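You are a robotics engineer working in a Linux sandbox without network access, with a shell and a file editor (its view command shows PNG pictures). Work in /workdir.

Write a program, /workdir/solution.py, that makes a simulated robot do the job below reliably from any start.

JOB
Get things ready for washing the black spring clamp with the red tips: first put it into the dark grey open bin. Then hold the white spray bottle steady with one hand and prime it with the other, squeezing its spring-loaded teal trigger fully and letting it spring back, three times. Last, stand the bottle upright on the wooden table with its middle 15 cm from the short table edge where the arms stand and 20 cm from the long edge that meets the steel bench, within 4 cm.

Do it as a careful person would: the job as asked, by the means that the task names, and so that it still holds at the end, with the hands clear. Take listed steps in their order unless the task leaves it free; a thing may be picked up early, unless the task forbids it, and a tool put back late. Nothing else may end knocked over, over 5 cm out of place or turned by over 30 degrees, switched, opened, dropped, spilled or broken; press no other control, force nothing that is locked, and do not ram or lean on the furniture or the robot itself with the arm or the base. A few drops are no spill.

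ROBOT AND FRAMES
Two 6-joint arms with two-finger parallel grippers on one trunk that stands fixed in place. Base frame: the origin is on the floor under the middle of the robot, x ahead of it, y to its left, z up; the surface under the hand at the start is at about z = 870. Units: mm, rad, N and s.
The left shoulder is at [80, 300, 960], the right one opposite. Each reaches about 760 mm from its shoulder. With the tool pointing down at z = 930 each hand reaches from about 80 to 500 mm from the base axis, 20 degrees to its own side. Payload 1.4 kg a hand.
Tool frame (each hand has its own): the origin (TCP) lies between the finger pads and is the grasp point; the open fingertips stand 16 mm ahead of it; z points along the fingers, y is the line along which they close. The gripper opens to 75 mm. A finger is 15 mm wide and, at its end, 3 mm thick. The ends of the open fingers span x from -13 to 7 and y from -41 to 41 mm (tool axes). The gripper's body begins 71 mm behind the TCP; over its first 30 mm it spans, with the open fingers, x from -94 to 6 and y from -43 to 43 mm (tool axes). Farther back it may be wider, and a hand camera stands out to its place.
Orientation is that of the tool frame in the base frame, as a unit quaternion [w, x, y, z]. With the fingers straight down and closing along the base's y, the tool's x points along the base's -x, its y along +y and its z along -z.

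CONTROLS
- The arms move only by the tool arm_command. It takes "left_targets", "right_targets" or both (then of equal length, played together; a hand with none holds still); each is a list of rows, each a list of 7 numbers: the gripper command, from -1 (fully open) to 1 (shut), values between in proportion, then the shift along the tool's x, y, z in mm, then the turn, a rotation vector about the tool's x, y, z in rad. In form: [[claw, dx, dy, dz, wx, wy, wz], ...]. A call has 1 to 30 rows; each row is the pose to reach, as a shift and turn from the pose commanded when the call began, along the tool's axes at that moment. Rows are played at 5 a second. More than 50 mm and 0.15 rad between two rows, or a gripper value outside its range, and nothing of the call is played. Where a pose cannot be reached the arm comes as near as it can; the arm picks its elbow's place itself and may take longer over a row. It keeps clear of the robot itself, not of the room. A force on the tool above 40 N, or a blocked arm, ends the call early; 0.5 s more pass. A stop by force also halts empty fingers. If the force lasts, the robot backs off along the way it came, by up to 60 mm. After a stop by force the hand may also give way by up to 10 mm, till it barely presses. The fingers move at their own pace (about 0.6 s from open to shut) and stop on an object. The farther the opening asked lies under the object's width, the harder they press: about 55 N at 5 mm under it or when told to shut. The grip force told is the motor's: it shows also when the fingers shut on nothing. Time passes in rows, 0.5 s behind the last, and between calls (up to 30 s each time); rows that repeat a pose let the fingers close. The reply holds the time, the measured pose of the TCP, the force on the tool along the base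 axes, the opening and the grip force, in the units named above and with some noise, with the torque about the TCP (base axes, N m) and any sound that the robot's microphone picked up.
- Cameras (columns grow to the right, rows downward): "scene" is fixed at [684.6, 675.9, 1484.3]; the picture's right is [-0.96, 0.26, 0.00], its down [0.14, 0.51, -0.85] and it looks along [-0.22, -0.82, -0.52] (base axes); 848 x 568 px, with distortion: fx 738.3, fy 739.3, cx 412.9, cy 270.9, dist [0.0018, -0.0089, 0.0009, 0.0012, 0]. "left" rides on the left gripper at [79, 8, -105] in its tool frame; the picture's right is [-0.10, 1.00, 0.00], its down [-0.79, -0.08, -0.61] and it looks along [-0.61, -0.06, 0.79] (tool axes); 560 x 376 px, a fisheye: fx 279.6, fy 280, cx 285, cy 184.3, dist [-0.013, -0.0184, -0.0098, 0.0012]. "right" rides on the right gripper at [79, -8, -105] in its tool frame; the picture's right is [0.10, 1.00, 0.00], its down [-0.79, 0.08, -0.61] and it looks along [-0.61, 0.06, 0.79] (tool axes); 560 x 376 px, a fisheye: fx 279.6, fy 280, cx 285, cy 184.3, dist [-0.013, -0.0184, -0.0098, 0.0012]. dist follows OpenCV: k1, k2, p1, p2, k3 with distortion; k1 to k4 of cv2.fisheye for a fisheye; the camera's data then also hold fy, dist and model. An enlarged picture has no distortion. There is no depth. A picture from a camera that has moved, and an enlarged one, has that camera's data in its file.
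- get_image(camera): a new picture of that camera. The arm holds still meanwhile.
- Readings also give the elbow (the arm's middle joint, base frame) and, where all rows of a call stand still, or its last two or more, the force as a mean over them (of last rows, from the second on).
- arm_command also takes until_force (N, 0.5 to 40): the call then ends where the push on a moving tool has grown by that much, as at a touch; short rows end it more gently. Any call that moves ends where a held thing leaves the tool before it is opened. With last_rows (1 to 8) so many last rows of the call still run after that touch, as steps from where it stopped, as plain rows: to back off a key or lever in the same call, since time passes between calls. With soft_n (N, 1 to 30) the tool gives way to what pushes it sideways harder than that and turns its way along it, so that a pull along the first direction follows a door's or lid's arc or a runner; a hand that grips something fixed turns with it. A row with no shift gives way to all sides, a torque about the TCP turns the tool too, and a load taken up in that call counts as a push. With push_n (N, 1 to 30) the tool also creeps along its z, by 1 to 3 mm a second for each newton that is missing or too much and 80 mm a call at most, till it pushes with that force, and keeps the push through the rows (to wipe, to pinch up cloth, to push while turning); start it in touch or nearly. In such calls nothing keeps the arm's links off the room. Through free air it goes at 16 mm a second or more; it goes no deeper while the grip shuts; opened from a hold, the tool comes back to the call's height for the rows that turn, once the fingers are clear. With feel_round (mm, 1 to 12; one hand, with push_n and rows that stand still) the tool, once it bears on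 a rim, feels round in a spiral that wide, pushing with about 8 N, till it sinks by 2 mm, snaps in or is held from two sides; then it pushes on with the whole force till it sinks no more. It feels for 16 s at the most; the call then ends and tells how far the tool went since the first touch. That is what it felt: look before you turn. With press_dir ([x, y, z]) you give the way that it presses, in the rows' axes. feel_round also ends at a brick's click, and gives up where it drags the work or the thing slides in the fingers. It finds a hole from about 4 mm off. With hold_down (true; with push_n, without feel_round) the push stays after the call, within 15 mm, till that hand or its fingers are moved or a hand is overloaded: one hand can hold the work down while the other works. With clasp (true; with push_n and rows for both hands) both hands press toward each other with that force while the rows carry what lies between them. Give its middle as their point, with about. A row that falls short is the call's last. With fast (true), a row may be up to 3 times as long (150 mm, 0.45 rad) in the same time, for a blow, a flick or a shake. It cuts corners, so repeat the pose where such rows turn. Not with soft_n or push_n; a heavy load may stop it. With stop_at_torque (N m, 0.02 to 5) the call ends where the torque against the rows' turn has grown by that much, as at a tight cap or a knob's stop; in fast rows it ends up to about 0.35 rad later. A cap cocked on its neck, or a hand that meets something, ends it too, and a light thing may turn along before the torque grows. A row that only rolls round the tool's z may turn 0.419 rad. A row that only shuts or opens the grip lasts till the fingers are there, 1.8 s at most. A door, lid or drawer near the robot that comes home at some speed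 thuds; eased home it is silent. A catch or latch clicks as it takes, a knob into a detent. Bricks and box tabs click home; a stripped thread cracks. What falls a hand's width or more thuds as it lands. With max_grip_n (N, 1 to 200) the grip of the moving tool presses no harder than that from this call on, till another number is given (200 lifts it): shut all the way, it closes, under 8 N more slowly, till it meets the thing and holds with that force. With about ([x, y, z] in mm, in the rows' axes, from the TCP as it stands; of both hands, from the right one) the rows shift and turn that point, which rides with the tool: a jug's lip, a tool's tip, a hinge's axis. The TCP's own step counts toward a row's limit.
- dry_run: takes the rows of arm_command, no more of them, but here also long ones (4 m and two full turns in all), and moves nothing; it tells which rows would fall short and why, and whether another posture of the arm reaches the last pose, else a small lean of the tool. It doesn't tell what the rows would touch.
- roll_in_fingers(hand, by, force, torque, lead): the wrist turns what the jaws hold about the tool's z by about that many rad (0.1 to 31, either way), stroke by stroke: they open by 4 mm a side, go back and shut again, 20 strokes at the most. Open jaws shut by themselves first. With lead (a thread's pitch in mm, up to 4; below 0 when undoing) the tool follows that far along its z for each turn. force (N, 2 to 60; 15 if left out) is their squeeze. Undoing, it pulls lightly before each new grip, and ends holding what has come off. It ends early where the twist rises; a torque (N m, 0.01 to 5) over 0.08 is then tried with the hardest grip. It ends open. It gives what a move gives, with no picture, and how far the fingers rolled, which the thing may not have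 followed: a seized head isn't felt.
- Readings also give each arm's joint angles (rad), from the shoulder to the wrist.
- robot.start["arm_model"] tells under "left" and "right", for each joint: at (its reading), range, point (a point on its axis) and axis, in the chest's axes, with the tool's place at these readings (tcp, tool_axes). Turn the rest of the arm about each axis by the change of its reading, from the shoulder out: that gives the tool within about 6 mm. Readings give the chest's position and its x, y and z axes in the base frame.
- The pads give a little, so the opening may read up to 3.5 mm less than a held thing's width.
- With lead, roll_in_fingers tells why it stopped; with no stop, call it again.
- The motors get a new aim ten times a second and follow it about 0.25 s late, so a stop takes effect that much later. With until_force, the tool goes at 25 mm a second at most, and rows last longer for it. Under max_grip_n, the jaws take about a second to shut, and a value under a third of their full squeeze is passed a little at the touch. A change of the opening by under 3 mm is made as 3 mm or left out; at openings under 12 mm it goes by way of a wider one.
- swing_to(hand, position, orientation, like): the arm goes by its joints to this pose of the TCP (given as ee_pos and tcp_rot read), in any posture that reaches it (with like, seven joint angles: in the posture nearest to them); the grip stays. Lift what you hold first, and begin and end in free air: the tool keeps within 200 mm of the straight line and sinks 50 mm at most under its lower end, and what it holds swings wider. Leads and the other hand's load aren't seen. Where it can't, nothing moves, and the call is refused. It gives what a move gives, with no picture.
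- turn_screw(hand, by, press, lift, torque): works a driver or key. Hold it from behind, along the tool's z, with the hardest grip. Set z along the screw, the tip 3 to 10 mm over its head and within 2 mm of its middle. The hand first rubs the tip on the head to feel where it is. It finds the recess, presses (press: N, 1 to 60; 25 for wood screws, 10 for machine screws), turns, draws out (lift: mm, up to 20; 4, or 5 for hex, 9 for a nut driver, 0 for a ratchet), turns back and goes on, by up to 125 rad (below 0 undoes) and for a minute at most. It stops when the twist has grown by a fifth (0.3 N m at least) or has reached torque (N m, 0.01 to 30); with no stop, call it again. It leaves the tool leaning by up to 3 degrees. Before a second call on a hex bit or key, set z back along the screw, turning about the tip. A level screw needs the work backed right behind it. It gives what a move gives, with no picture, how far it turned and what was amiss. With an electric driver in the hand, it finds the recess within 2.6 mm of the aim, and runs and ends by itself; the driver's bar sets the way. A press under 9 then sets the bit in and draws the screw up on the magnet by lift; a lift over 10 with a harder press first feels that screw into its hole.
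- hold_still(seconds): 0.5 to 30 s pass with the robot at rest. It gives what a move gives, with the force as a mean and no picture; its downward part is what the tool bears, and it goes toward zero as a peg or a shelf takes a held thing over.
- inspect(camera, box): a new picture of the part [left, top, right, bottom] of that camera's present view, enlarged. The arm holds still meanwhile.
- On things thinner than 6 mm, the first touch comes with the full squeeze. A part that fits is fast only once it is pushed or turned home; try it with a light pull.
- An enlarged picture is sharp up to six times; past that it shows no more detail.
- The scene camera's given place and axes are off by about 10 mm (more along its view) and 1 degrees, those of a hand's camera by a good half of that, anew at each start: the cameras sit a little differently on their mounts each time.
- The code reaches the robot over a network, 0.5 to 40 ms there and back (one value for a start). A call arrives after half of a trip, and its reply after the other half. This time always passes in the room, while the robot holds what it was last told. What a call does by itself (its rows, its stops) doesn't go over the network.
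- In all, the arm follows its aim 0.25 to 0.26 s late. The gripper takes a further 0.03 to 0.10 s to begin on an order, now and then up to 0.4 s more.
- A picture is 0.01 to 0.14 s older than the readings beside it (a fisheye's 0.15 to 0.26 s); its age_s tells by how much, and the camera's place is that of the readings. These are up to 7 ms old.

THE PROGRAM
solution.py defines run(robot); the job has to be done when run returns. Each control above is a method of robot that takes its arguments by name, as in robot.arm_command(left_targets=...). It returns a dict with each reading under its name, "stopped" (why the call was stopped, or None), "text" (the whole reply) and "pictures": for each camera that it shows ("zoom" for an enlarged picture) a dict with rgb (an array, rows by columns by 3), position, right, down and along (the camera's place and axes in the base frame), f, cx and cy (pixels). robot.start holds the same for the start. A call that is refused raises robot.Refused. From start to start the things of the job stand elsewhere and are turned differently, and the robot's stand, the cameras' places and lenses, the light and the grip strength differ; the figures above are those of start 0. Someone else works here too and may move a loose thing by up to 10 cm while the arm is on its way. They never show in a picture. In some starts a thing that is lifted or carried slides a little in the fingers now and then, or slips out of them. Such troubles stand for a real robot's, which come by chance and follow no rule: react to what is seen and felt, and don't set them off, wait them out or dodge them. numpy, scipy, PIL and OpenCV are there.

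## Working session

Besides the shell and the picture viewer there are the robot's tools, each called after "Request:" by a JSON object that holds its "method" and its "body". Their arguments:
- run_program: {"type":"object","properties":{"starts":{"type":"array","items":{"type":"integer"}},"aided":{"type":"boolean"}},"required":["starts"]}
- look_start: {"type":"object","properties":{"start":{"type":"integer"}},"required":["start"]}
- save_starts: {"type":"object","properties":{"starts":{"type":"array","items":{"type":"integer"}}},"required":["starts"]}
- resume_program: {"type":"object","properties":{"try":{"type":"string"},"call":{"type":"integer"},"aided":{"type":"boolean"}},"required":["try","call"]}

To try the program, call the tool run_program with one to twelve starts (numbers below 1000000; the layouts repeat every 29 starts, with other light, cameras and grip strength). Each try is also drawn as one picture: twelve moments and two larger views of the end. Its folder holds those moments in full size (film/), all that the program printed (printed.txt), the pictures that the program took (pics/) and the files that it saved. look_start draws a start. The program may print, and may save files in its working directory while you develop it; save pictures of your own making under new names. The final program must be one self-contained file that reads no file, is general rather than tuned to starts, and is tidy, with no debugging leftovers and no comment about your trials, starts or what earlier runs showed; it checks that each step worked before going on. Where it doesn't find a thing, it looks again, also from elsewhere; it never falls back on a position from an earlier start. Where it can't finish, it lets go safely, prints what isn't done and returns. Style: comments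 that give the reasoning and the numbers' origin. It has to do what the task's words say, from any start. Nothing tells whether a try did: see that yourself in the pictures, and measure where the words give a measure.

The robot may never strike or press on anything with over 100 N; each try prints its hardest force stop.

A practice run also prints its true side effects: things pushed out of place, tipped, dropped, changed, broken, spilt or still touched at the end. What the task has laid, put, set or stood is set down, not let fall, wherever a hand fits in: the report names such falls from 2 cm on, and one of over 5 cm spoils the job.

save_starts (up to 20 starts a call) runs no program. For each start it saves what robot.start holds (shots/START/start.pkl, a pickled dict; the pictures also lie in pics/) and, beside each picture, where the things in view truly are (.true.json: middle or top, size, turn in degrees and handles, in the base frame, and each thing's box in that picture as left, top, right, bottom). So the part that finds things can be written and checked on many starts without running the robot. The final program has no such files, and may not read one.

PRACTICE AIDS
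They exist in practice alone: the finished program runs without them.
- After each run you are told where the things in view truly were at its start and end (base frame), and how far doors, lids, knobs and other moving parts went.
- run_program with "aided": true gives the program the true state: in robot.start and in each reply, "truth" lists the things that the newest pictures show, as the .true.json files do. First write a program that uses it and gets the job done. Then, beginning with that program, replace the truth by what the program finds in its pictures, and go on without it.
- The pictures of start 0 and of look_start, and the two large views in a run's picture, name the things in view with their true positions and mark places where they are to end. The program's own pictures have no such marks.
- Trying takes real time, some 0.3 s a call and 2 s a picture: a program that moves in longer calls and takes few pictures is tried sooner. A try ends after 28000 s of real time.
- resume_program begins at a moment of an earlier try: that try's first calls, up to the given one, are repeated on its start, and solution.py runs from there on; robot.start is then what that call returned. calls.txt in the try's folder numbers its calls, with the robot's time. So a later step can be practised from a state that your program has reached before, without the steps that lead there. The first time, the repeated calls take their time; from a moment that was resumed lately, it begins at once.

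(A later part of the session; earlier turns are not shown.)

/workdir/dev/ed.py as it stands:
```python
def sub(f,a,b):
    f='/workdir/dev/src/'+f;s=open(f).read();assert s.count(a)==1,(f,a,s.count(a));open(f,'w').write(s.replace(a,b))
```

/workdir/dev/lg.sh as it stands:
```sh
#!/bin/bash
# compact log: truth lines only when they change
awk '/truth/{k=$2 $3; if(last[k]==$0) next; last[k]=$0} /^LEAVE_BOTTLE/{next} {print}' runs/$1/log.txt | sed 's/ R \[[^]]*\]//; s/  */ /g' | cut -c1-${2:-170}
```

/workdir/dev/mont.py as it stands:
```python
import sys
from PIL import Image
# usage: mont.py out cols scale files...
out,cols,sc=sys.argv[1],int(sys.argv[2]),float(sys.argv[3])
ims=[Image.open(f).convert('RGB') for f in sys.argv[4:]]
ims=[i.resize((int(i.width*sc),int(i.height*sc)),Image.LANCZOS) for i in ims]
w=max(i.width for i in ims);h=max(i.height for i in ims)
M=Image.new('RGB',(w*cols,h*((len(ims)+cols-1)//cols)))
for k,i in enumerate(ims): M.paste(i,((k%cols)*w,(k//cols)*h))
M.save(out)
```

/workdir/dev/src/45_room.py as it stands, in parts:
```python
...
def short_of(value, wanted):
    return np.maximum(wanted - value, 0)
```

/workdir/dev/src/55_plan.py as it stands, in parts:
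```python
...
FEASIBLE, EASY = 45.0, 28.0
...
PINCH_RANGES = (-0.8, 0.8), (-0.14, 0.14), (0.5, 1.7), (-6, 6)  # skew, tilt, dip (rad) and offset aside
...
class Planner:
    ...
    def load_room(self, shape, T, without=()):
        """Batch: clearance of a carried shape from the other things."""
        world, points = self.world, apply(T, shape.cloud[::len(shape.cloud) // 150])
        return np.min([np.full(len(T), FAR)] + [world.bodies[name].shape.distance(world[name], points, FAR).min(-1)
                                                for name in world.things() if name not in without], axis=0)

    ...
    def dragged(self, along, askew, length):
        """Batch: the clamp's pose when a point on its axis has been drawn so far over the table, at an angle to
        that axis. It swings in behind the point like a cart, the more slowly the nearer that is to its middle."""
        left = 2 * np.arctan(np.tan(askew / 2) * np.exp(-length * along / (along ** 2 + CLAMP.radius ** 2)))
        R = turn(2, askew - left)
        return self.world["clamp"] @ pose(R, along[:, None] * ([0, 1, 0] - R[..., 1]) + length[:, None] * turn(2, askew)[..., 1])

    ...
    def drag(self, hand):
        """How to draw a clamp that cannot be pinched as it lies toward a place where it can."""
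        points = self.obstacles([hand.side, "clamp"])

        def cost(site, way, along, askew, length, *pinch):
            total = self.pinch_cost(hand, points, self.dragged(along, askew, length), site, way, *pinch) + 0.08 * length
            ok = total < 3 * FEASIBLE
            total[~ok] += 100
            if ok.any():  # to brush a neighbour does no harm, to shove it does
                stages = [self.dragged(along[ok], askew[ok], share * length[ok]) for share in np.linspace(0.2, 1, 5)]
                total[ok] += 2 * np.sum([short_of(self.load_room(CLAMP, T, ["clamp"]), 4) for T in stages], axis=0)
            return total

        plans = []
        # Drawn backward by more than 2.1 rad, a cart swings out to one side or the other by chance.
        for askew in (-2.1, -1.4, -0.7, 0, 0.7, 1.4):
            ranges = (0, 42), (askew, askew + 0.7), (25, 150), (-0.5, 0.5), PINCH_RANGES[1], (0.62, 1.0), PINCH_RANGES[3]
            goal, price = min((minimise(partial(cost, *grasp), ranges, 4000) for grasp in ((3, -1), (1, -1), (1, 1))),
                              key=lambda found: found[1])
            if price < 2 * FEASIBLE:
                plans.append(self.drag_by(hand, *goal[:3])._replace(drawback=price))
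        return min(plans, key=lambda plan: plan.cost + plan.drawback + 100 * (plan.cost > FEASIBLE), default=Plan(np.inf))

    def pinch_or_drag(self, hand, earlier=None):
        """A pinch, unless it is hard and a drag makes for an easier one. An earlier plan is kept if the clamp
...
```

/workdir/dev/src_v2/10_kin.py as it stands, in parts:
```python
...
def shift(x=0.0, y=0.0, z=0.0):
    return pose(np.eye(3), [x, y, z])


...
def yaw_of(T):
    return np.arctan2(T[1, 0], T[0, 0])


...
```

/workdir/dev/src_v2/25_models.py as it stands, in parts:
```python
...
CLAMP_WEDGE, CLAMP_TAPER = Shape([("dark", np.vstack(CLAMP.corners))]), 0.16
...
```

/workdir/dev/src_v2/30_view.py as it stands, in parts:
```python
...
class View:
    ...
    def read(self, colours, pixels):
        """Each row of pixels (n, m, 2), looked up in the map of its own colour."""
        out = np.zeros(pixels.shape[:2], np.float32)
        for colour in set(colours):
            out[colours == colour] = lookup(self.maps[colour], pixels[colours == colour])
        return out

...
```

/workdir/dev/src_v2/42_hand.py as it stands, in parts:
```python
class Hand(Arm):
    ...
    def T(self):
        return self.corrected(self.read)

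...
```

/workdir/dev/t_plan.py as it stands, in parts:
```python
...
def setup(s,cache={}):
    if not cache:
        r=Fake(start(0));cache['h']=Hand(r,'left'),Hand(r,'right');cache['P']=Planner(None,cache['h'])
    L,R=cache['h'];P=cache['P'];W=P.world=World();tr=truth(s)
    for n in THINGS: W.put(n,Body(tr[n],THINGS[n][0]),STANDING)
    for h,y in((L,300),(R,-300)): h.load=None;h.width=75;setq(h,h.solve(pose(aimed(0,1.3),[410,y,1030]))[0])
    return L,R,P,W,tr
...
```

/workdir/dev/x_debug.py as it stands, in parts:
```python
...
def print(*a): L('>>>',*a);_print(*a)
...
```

```bash
cd /workdir && export OMP_NUM_THREADS=1
python3 - <<'EOF'
exec(open('/workdir/dev/ed.py').read())
sub('55_plan.py','''*pinch) + 0.08 * length
''','''*pinch) + 0.08 * length
            total += 3 * short_of(along * np.cos(askew), -20)  # a cart that is pushed swings out by chance
''')
sub('55_plan.py','''        # Drawn backward by more than 2.1 rad, a cart swings out to one side or the other by chance.
        for askew in (-2.1, -1.4, -0.7, 0, 0.7, 1.4):
            ranges = (0, 42), (askew, askew + 0.7), (25, 150), (-0.5, 0.5), PINCH_RANGES[1], (0.62, 1.0), PINCH_RANGES[3]
''','''        for sector in np.linspace((-4, -3), (3, 4), 8) * np.pi / 4:
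            ranges = (-45, 42), sector, (25, 150), (-0.5, 0.5), PINCH_RANGES[1], (0.62, 1.2), PINCH_RANGES[3]
''')
EOF
cat > dev/t_moved.py <<'EOF'
exec(open('/workdir/dev/t_plan.py').read().split("if __name__")[0])
fm=lambda T:(*T[:2,3].round().astype(int).tolist(),int(np.degrees(yaw_of(T))))
def case(k):
    rng=np.random.default_rng(k);s=k%29;L,R,P,W,tr=setup(s);C=W['clamp']
    for _ in range(200):
        a=rng.uniform(0,2*np.pi);d=rng.uniform(50,100);T=shift(d*np.cos(a),d*np.sin(a))@C
        if P.load_room(CLAMP_WEDGE,T[None],['clamp'])[0]>8 and np.hypot(T[0,3]-80,T[1,3]-300)<735: break
    W.bodies['clamp'].T=T;return s,L,P,W
def sim(L,P,W,gain=.85):
    o='';P.drags_left=8
    for i in range(6):
        t=time.time();p=P.pinch_or_drag(L);o+=' %s '%(fm(W['clamp']),)
        if p.end is None: return o+'pinch %.0f %s'%(p.cost,'ok' if p.cost<EASY else 'MARGINAL' if p.cost<FEASIBLE else 'FAIL')
        along,askew,length,ch=p.choice
        o+='drag(%.0f,%.0f,%.0f/%.0f) %.0f+%.0f'%(along,np.degrees(askew),ch[0],length,p.cost,p.drawback)
        W.bodies['clamp'].T=P.dragged(np.array([along]),np.array([askew]),gain*ch[:1])[0]
    return o+' LOOP'
if __name__=='__main__':
    for k in eval(sys.argv[1]):
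        t=time.time();s,L,P,W=case(k);print(k,s,sim(L,P,W),'%.0fs'%(time.time()-t),flush=True)
EOF
(python3 dev/t_moved.py "range(0,58,2)" > /tmp/mv0.txt 2>&1 &) ; timeout 560 python3 dev/t_moved.py "range(1,58,2)" > /tmp/mv1.txt 2>&1; cat /tmp/mv0.txt /tmp/mv1.txt | sort -n
```

```text
0 0  (634, 13, 20) drag(-13,-46,88/89) 5+11 (664, 80, 28) pinch 5 ok 63s
1 1  (630, 236, 80) pinch 4 ok 10s
2 2  (669, 169, 80) pinch 7 ok 8s
3 3  (686, 215, 80) pinch 5 ok 9s
4 4  (666, 227, 80) pinch 39 MARGINAL 51s
5 5  (653, 193, 166) drag(-43,-130,102/102) 0+9 (618, 263, -173) pinch 4 ok 52s
6 6  (811, 150, 80) drag(6,-45,136/138) 27+43 (745, 244, 74) pinch 7 ok 20s
7 7  (680, 153, 80) pinch 7 ok 7s
8 8  (655, 170, 80) pinch 4 ok 10s
9 9  (670, 210, 80) pinch 7 ok 8s
10 10  (711, 89, 7) drag(18,60,112/115) 3+12 (628, 127, 22) pinch 8 ok 64s
11 11  (702, 341, 80) pinch 11 ok 6s
12 12  (664, 129, 80) pinch 10 ok 12s
13 13  (683, 158, 80) pinch 0 ok 7s
14 14  (779, 134, -3) pinch 512 FAIL 16s
15 15  (643, 161, 80) pinch 1 ok 7s
16 16  (629, 140, 80) pinch 4 ok 10s
17 17  (687, 217, 80) pinch 16 ok 7s
18 18  (642, 205, 80) pinch 0 ok 9s
19 19  (689, 290, 80) pinch 8 ok 7s
20 20  (716, 62, 80) drag(7,-45,34/34) 19+14 (699, 86, 78) pinch 12 ok 50s
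21 21  (776, 219, 80) drag(-22,48,79/80) 7+21 (724, 183, 66) pinch 10 ok 28s
22 22  (626, 276, 80) pinch 5 ok 8s
23 23  (709, 93, 80) drag(-23,-70,51/51) 6+11 (701, 131, 90) pinch 10 ok 56s
24 24  (658, 323, 170) drag(-45,-125,128/128) 0+13 (602, 402, -163) pinch 3 ok 71s
25 25  (618, 223, 80) pinch 4 ok 7s
26 26  (632, 343, -126) pinch 3 ok 7s
27 27  (670, 202, 80) pinch 1 ok 10s
28 28  (716, 102, 80) drag(5,-77,85/86) 4+9 (712, 174, 75) pinch 4 ok 53s
29 0  (612, 53, 20) drag(-15,-80,64/64) 6+10 (657, 80, 29) pinch 5 ok 84s
30 1  (721, 109, 80) drag(8,-44,132/132) 0+25 (654, 198, 73) pinch 6 ok 54s
31 2  (705, 155, 80) pinch 3 ok 7s
33 4  (682, 346, 80) pinch 7 ok 7s
35 6  (725, 307, 80) pinch 2 ok 6s
37 8  (696, 140, 80) pinch 0 ok 8s
39 10  (692, 57, 7) drag(26,43,116/117) 2+13 (623, 122, 22) pinch 11 ok 82s
41 12  (681, 86, 80) pinch 20 ok 7s
43 14  (776, 180, -3) drag(-26,40,75/149) 27+87 (743, 230, -16) drag(-45,101,150/150) 5+32 (642, 223, -56) drag(-44,136,79/79) 0+7 (581, 225, -71) pinch 2 ok 83s
45 16  (625, 197, 80) pinch 6 ok 8s
47 18  (686, 179, 80) pinch 5 ok 8s
49 20  (713, 88, 80) pinch 12 ok 5s
51 22  (687, 149, 80) pinch 5 ok 6s
```

```bash
cd /workdir && pkill -f t_moved; dev/lg.sh 034_start11 160 | sed -n '/^BIN_CLAMP/,/^PRIME/p' | head -50; echo; dev/lg.sh 034_start26 160 | sed -n '/^LAY_CLAMP/,/^PRIME/p' | head -30
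```

```text
BIN_CLAMP
PICK_CLAMP
 drag 17+11 [741 281 896|-118 3 -114] [652 387 895|-119 3 -112] along 21 askew -40 len 139 drawn 139
 l #10 move 229 [694 308 990|-118 7 -109] miss [0.7 1.6 1.4] [ 0.2 -0.1 0.2] F [-9. -2. 0.] w 74.9
 l #11 grip [0.] w 0.0 gf 37.2 shift [-0.1 0.2 0.1] [-0.3 0.1 -0. ]
 look 4 left clamp tu 98/201 bl 98/53 bl 100/129 cl 95/195 err [-9.8 0.3 15.6] [ 1.4 -5.1 0.7] [770 272 870|81 -0 -0]
 drag 19+0 [741 281 895|-118 -1 -112] [657 378 896|-115 -1 -115] along 21 askew -40 len 139 drawn 128
 l #13 move 106 [741 282 904|-118 -1 -112] miss [ -3. -0. -25.1] [-0.3 3.3 -0.1] F [15. 3. -2.] w 0.0
 look 5 scene None bo 90/272 bi 99/347 tu 98/213 bl? 100/8 bl 100/68 cl 94/91 
 look 6 left clamp bi? 55/26 tu? 0/34 bl? 8/13 err [-9.5 0.9 15.4] [ 1.1 -5.2 0.7] [771 272 870|80 0 -0]
 look 7 scene clamp bo 90/271 bi 99/345 tu 98/213 bl? 100/8 bl 100/68 cl 94/91 [771 272 870|80 0 -0]
 drag 19+0 [742 282 895|-118 -3 -111] [650 383 896|-99 -3 -116] along 21 askew -40 len 139 drawn 138
 l #17 move 31 [746 284 935|-118 -1 -108] miss [ 2.1 2.1 12.8] [ 0.3 -1.5 0.2] F [7. 0. 0.] w 0.0
DRAG_CLAMP
 l #18 move 4 [743 283 933|-118 -1 -109] miss [-0.9 -0.3 -0.6] [-0.1 0.1 0. ] F [ 2. 0. -0.] w 0.0
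 l #19 move 37 [742 283 895|-118 -3 -111] miss [2.4 0.7 6.6] [ 0.3 -1.3 -0.2] F [ 3. -0. 1.] w 0.0
 truth spring clamp [[680.0, 363.0, 879.0], 74.0, 0]
 r #20 hop 132 [649 377 896|-99 -4 -115] miss [-1.5 -5.6 0.4] [-1. -0.2 -0.5] w 0.0
 l #21 move 52 [653 384 948|-98 -1 -111] miss [0.8 5.9 2.3] [ 0.8 -0. 1.2] F [ 2. 1. -2.] w 0.0
 l #22 move 61 [599 393 973|-99 -0 -110] miss [ 0.2 -0.1 1.6] [ 0.2 -0.6 0.1] F [ 4. 0. -2.] w 0.0
 look 8 left clamp tu 65/84 bl? 57/19 bl 84/95 cl 95/192 err [-10.2 3.2 19.3] [ 1.6 -4.6 0.4] [686 366 870|74 -0 -0]
 NEW clamp [686 366 870|74 -0 -0]
 pinch 1 [679 368 887|170 47 -176] (1, -1) [ 3. -3. 43.]
 l #24 move 38 [637 380 978|168 52 -179] miss [-0.2 -0.4 -0.5] [-0.1 0.3 0.2] F [-6. -1. -1.] w 0.0
 l #25 grip [75] w 74.9 gf 0.0 shift [0.1 0.5 0.3] [ 0.3 -0.2 -0.2]
 look 9 left clamp bo 75/100 bi 93/150 tu 90/202 bl 45/104 bl 98/91 cl 94/167 err [ 4.9 9. 13. ] [ 0.8 -4.7 -0.3] [690 366 870|73 -0 -0]
 pinch 0 [684 369 887|169 46 -176] (1, -1) [ 3. -3. 43.]
 l #27 move 62 [688 370 930|167 50 -178] miss [1. 0.5 6.5] [-0. -0.5 -0.1] F [4. 1. 3.] w 74.9
 look 10 left clamp bo 85/25 bi 100/82 tu 93/198 bl 91/62 bl 93/80 cl 92/168 err [ 4.3 8.7 12.1] [ 0.8 -4.8 -0.5] [692 367 870|73 -0 0]
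 pinch 1 [685 370 887|170 47 -176] (1, -1) [ 5. -3. 43.]
 l #29 move 13 [688 370 916|170 49 -177] miss [-0.4 -0.2 -0.2] [-0.1 -0. 0. ] F [-2. 1. 2.] w 74.9
PINCH_CLAMP
 l #30 move 29 [686 370 886|171 47 -176] miss [1.6 0.5 0.5] [ 0.1 -0.3 0.3] F [-2. -0. 1.] w 74.9
 truth spring clamp [[682.0, 364.0, 879.0], 74.0, 0]
 l #31 grip [ 0. 40.] w 49.5 gf 40.0 shift [ 1.3 0.2 -0.8] [ 0.2 -0.4 0.1]
 truth spring clamp [[682.0, 364.0, 948.0], 74.0, 5]
 l #32 move 68 [688 369 954|169 52 -179] miss [-4.9 -1. -2.6] [-0.1 1.3 -0. ] F [ 2. 1. -2.] w 49.5
LAY_CLAMP
 load 11 0.83 [1. 3.5 0.6] [-0.8 0.6 1.1] w 49.5 [695 370 940|74 -1 -4]
 release 4 fall 47 [687 96 936|-119 38 -141] [ -2. -12. 32.] [ 24. 38. -40.]
 truth spring clamp [[567.0, 72.0, 1014.0], 117.0, 33]
 l #34 move 313 [576 81 1019|-115 37 -133] miss [ 0.1 -1.6 2.6] [-0.4 -0.6 -0.2] F [ 5. -2. 0.] w 49.2
 load 12 0.8 [3. 0.4 3.8] [ 9.3 -0.5 -1.8] w 49.2 [587 79 1009|113 26 -8]
 look 13 left bin bo 94/284 bi 98/288 tu? 0/5 bl 63/109 bl 100/71 err [ 1.1 -8.1 17.2] [-2.1 -4.3 0.6] [687 105 870|35 0 0]
 release 4 fall 53 [677 100 937|-160 58 -176] [-4. -3. 39.] [33. 32. -3.]
 truth spring clamp [[568.0, 77.0, 990.0], 102.0, 13]
 l #37 move 22 [569 71 997|-156 59 -171] miss [-1.2 0.5 0.2] [0.1 0.2 0. ] F [-5. 4. -2.] w 49.2
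 load 14 0.79 [-2.7 -1.6 4.6] [-8. -6.1 -1.5] w 49.2 [577 71 991|99 2 -20]
 look 15 scene None bo 88/276 bi 97/344 tu 97/215 bl 49/105 bl 100/68 
 look 16 left bin bo 72/236 bi 74/334 tu? 6/36 bl 71/109 bl 96/67 err [-0.5 -6.4 13. ] [-2.5 -4.3 0.5] [685 107 870|36 0 0]

LAY_CLAMP
 load 6 0.57 [-2.4 -2.3 0.9] [-0.8 -0.4 -1.3] w 45.7 [704 345 933|-127 3 4]
 release 3 fall 49 [729 83 944|162 73 -174] [19. 0. 26.] [-4. 17. -2.]
 truth spring clamp [[603.0, 126.0, 1001.0], -127.0, 26]
 l #21 move 234 [628 126 1011|160 77 -177] miss [ 1.2 -0.8 6.8] [-0.2 -1.3 0.1] F [-6. 2. 0.] w 45.7
 load 7 0.58 [ 0.4 0.7 -1.9] [1.7 1.2 2.6] w 45.7 [616 134 987|-125 1 24]
 look 8 left bin bo 67/374 bi 100/221 tu 95/58 bl? 100/12 bl 72/32 err [ 3. 0.6 12.3] [-1.1 -2.9 2.1] [703 76 870|53 0 -0]
 release 8 fall 34 [731 79 928|145 65 169] [20. 0. 20.] [-4. 25. 5.]
 truth spring clamp [[668.0, 105.0, 1000.0], -129.0, 18]
 l #24 move 69 [693 97 1014|140 70 164] miss [-0.1 1.5 5.1] [-0.1 -0.7 -0. ] F [-6. 2. -2.] w 45.7
 load 9 0.55 [ 0.3 -2.9 0.2] [ 1.1 -0.5 -2.9] w 45.7 [680 106 991|-129 7 16]
 look 10 left bin bo 67/347 bi 98/186 tu 95/77 err [ 4.3 -0.8 11.6] [-0.7 -2.6 2.2] [705 70 870|53 -0 -0]
 release 8 fall 34 [733 76 928|146 65 167] [19. 0. 19.] [-1. 24. 6.]
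PUT_DOWN
 truth spring clamp [[706.0, 85.0, 1004.0], -126.0, 22]
 l #27 move 44 [732 78 1019|138 72 159] miss [-1.1 0.5 5.5] [-0. -0.3 -0.1] F [-5. 2. -1.] w 45.7
 truth spring clamp [[712.0, 81.0, 942.0], -126.0, 19]
 l #28 move 63 [739 74 956|144 69 165] miss [ 6.9 -3.4 30. ] [-1.3 -3.6 0.5] F [-7. 4. 2.] w 45.4
 truth spring clamp [[715.0, 79.0, 941.0], -126.0, 20]
 truth spring clamp [[717.0, 78.0, 939.0], -126.0, 22]
 truth spring clamp [[720.0, 83.0, 883.0], -118.0, 0]
 l #31 grip [58.] w 57.2 gf 0.0 shift [ -6.9 2.2 -22.7] [ 1.2 3.2 -0.1]
 l #32 move 106 [733 76 1037|137 74 157] miss [-0.4 0. -3.7] [0.3 1. 0. ] F [ 0. -0. -1.] w 57.2
CLAMP_IS_IN_BIN
 look 11 scene None bo 93/75 bi 100/90 tu 98/44 bl 100/32 
 red True
PRIME_BOTTLE
```

```bash
cd /workdir && sed -n '10,19p' runs/034_start11/calls.txt | cut -c1-260; ls runs/034_start26/film | head -20; python3 dev/mont.py /tmp/m.jpg 2 1 runs/034_start26/ov07.jpg runs/034_start26/ov08.jpg runs/034_start26/ov09.jpg runs/034_start26/ov10.jpg; grep -n "" runs/034_start11/joints.txt | sed -n '6,10p' | awk '{printf "%s z=%s | chg %s %s %s %s | miss %s %s %s %s | aim-q %s %s %s %s | q %s %s %s %s\n",$1,$3,$4,$5,$6,$7,$16,$17,$18,$19,$22,$23,$24,$25,$28,$29,$30,$31}'
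```

```text
10 54.8 s arm_command
11 56.3 s arm_command
12 56.3 s get_image
13 60.0 s arm_command
14 60.0 s get_image
15 62.0 s get_image
16 62.3 s get_image
17 65.6 s arm_command
18 67.1 s arm_command
19 70.0 s arm_command
00_0s.png
01_15s.png
02_39s.png
03_52s.png
04_74s.png
05_81s.png
06_101s.png
07_115s.png
08_141s.png
09_160s.png
10_192s.png
11_202s.png
6:1.000 z=990.245 | chg 20.474 20.350 16.082 -73.060 | miss 0.101 0.006 -0.298 0.154 | aim-q 0.175 0.596 0.574 -0.516 | q 12.563 50.797 64.118 3.665
7:1.000 z=904.203 | chg -3.378 23.861 -31.138 8.055 | miss 0.027 3.196 -2.913 3.216 | aim-q -0.271 -1.797 1.835 -2.012 | q 9.339 74.733 32.568 11.987
8:1.000 z=935.404 | chg 0.141 -2.046 2.756 -4.183 | miss 0.133 -0.882 -0.211 -0.458 | aim-q 0.150 -0.239 0.508 -0.056 | q 9.508 75.883 32.411 11.021
9:1.000 z=932.543 | chg 0.000 0.000 0.000 0.885 | miss -0.007 -0.518 1.152 -0.573 | aim-q 0.157 0.279 -0.643 0.830 | q 9.641 75.002 32.199 11.447
10:1.000 z=895.369 | chg 0.000 3.788 0.000 0.000 | miss 0.048 0.045 -0.857 -0.433 | aim-q 0.110 0.555 0.214 1.263 | q 9.634 78.272 33.351 10.874
```

View /tmp/m.jpg

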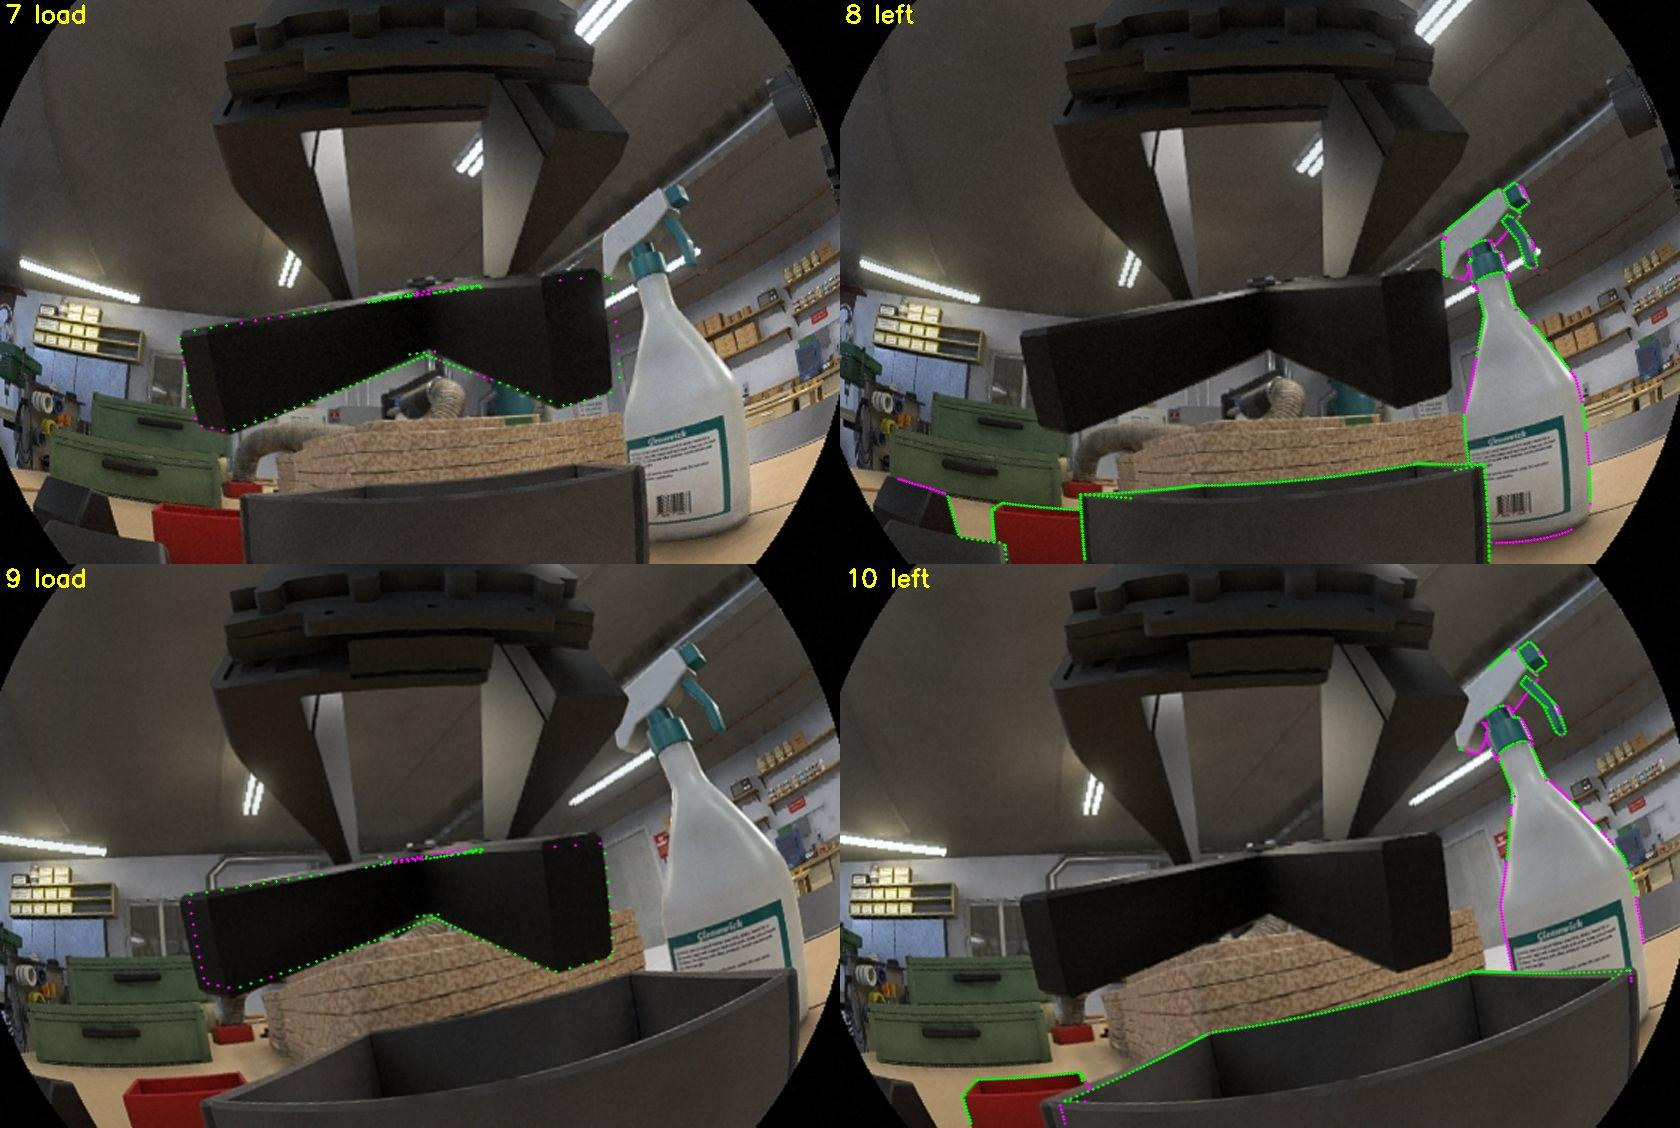

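```bash
cd /workdir && cat > solution.py <<'EOF'
import numpy as np
def run(robot):
    s=robot.start
    print(s['text'][:700])
    for i in range(2):
        r=robot.hold_still(seconds=1)
        print(r['left_ee_pos'],r['left_joint angles'],r['left_force'])
    print([(t['name'],t['centre']) for t in robot.get_image(camera='scene')['truth'] if 'block' in t['name']])
EOF
python3 dev/mont.py /tmp/m.jpg 2 1 runs/034_start11/ov05.jpg runs/034_start11/ov06.jpg
```

```text
(no output)
```

Request:
{"method": "resume_program", "body": {"try": "034_start11", "call": 13, "aided": true}}

```text
start 11: the program ran to its end; ended at 63 s after 3 calls; force stops 0; side effects: none; picture: runs/035_start11/film.png
truly, at the start (base frame, mm): spring clamp middle [764.0, 270.0, 879.0], turned 80.0 degrees; parts bin middle [677.0, 106.0, 910.0], turned 35.0 degrees; spray bottle middle [668.0, -70.0, 1005.0], turned 0.0 degrees; spray bottle trigger middle [631.0, -70.0, 1095.0], turned to -0.0 degrees (shut 0.0, open 20.0); work table middle [2000.0, 190.0, 435.0], turned 0.0 degrees; hold-down block middle [633.0, 275.0, 900.0], turned 10.0 degrees; routing jig middle [570.0, 605.0, 895.0], turned -2.0 degrees; hex key middle [819.0, -286.0, 872.0], turned 0.0 degrees; wood screw middle [825.0, -310.0, 873.0], turned 4.0 degrees; hold-down block middle [823.0, 360.0, 900.0], turned 170.0 degrees; hex nut middle [820.0, -220.0, 874.0], turned 20.0 degrees; wood screw middle [812.0, -185.0, 873.0], turned 30.0 degrees; hex nut middle [817.0, -150.0, 874.0], turned 0.0 degrees
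truly, at the end (base frame, mm): spring clamp middle [764.0, 270.0, 879.0], turned 80.0 degrees; parts bin middle [677.0, 106.0, 910.0], turned 35.0 degrees; spray bottle middle [668.0, -70.0, 1005.0], turned 0.0 degrees; spray bottle trigger middle [631.0, -70.0, 1095.0], turned to -0.0 degrees (shut 0.0, open 20.0); work table middle [2000.0, 190.0, 435.0], turned 0.0 degrees; hold-down block middle [633.0, 275.0, 900.0], turned 10.0 degrees; hold-down block middle [823.0, 360.0, 900.0], turned 170.0 degrees; parts tub middle [868.0, 250.0, 895.0], turned 3.0 degrees; routing jig middle [570.0, 605.0, 895.0], turned -2.0 degrees; serving board middle [960.0, -51.0, 914.0], turned -1.0 degrees; serving board middle [958.0, -52.0, 931.0], turned -1.0 degrees; serving board middle [958.0, -52.0, 949.0], turned -1.0 degrees; serving board middle [958.0, -52.0, 896.0], turned -1.0 degrees; serving board middle [958.0, -51.0, 966.0], turned -1.0 degrees; serving board middle [960.0, -52.0, 879.0], turned -1.0 degrees; serving board middle [960.0, -53.0, 984.0], turned -1.0 degrees
truly, parts that move: spray bottle trigger turns from 0 (shut) to 20 (open) degrees: -0 at the start, -0 to -0 on the way, -0 at the end
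time_s: 60.0
left_ee_pos: [751.0, 281.4, 888.9]
left_tcp_rot: [0.239, -0.451, 0.719, -0.472]
left_force: [14.1, 2.6, -2.2]
left_mean force: [5.66, 1.45, -0.78]
left_wrist_torque: [-0.05, 0.09, -0.02]
left_width: 0.0
left_grip_force: 37.3
left_joint angles: [-0.164, 1.358, 0.0, 0.522, 0.262, 0.948, 1.304]
left_elbow: [334.1, 346.1, 1016.1]
right_ee_pos: [405.0, -296.1, 1030.2]
right_tcp_rot: [0.122, -0.026, 0.992, 0.01]
right_force: [0.8, 1.0, -0.6]
right_mean force: [2.05, 0.7, 0.65]
right_wrist_torque: [0.0, -0.03, -0.03]
right_width: 0.0
right_grip_force: 38.8
right_joint angles: [0.005, 0.244, 0.0, 1.337, 1.316, 1.546, -0.044]
right_elbow: [144.0, -300.0, 1216.0]
left joints allow a turn 
[754.6, 281.6, 906.0] [-0.164, 1.325, 0.0, 0.553, 0.215, 0.951, 1.312] [8.2, 1.1, -0.7]
[754.6, 281.6, 906.0] [-0.164, 1.325, 0.0, 0.553, 0.215, 0.951, 1.312] [8.8, 1.8, -0.6]
[('hold-down block', [633.0, 275.0, 900.0]), ('hold-down block', [823.0, 360.0, 900.0])]
```

View /tmp/m.jpg

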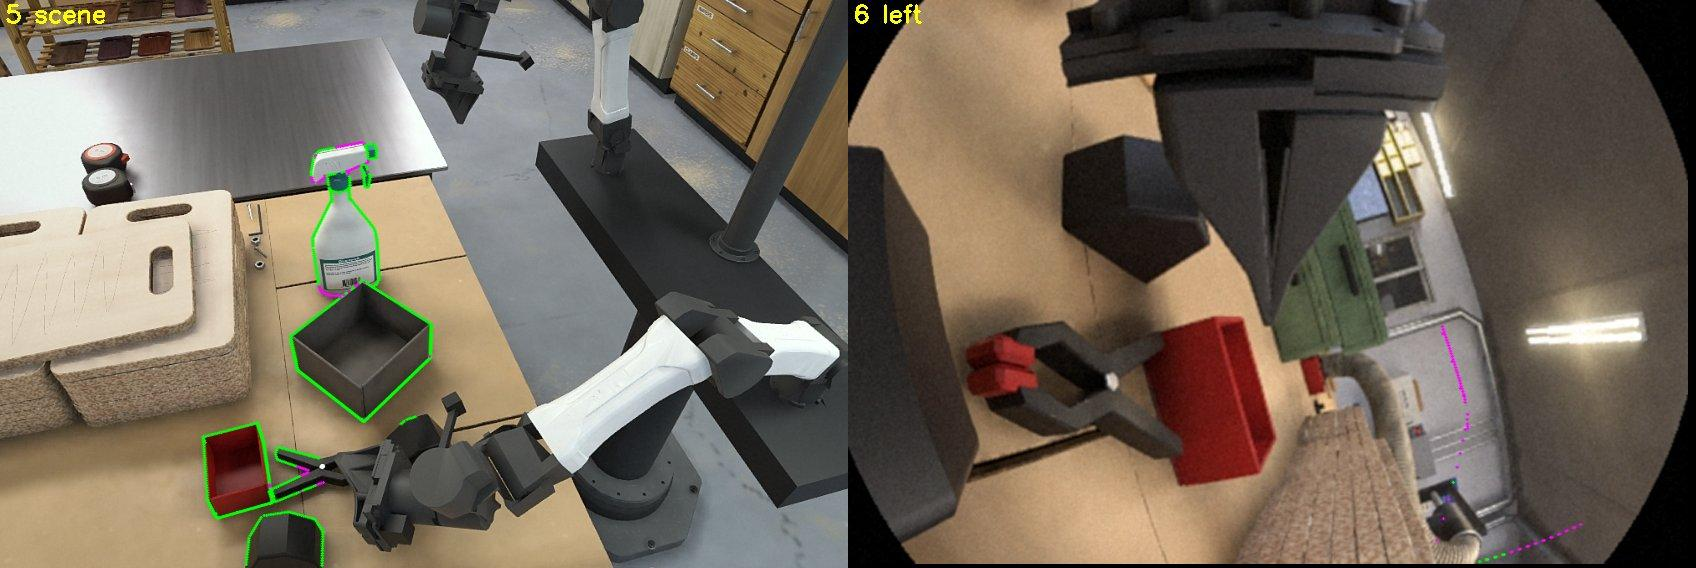

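```bash
cd /workdir && cat > solution.py <<'EOF'
import numpy as np
def run(robot):
    s=robot.start
    t=s['text'];print(t[t.index('left joints allow'):][:900]);print(list(s))
EOF
```

```text
(no output)
```

Request:
{"method": "resume_program", "body": {"try": "034_start11", "call": 13}}

```text
start 11: the program ran to its end; ended at 60 s after 0 calls; force stops 0; side effects: none; picture: runs/036_start11/film.png
truly, at the start (base frame, mm): spring clamp middle [764.0, 270.0, 879.0], turned 80.0 degrees; parts bin middle [677.0, 106.0, 910.0], turned 35.0 degrees; spray bottle middle [668.0, -70.0, 1005.0], turned 0.0 degrees; spray bottle trigger middle [631.0, -70.0, 1095.0], turned to -0.0 degrees (shut 0.0, open 20.0); work table middle [2000.0, 190.0, 435.0], turned 0.0 degrees; hold-down block middle [633.0, 275.0, 900.0], turned 10.0 degrees; routing jig middle [570.0, 605.0, 895.0], turned -2.0 degrees; hex key middle [819.0, -286.0, 872.0], turned 0.0 degrees; wood screw middle [825.0, -310.0, 873.0], turned 4.0 degrees; hold-down block middle [823.0, 360.0, 900.0], turned 170.0 degrees; hex nut middle [820.0, -220.0, 874.0], turned 20.0 degrees; wood screw middle [812.0, -185.0, 873.0], turned 30.0 degrees; hex nut middle [817.0, -150.0, 874.0], turned 0.0 degrees
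truly, at the end (base frame, mm): spring clamp middle [764.0, 270.0, 879.0], turned 80.0 degrees; parts bin middle [677.0, 106.0, 910.0], turned 35.0 degrees; spray bottle middle [668.0, -70.0, 1005.0], turned 0.0 degrees; spray bottle trigger middle [631.0, -70.0, 1095.0], turned to -0.0 degrees (shut 0.0, open 20.0); work table middle [2000.0, 190.0, 435.0], turned 0.0 degrees; hold-down block middle [823.0, 360.0, 900.0], turned 170.0 degrees; hold-down block middle [633.0, 275.0, 900.0], turned 10.0 degrees; parts tub middle [868.0, 250.0, 895.0], turned 3.0 degrees; routing jig middle [570.0, 605.0, 895.0], turned -2.0 degrees; serving board middle [958.0, -51.0, 966.0], turned -1.0 degrees; serving board middle [958.0, -52.0, 949.0], turned -1.0 degrees; serving board middle [958.0, -52.0, 931.0], turned -1.0 degrees; serving board middle [960.0, -51.0, 914.0], turned -1.0 degrees; serving board middle [960.0, -53.0, 984.0], turned -1.0 degrees; serving board middle [958.0, -52.0, 896.0], turned -1.0 degrees; serving board middle [960.0, -52.0, 879.0], turned -1.0 degrees
truly, parts that move: spray bottle trigger turns from 0 (shut) to 20 (open) degrees: -0 at the start, -0 to -0 on the way, -0 at the end
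left joints allow a turn about the tool's z of: [3.316, -0.698]
chest position: [-0.1, 0.2, 960.1]
chest axes: [[1.0, 0.0, 0.0], [0.0, 1.0, 0.0], [0.0, 0.0, 1.0]]
['stopped', 'text', 'time_s', 'left_ee_pos', 'left_tcp_rot', 'left_force', 'left_mean force', 'left_wrist_torque', 'left_width', 'left_grip_force', 'left_joint angles', 'left_elbow', 'right_ee_pos', 'right_tcp_rot', 'right_force', 'right_mean force', 'right_wrist_torque', 'right_width', 'right_grip_force', 'right_joint angles', 'right_elbow', "left joints allow a turn about the tool's z of", 'chest position', 'chest axes', 'pictures', 'arm_model']
```

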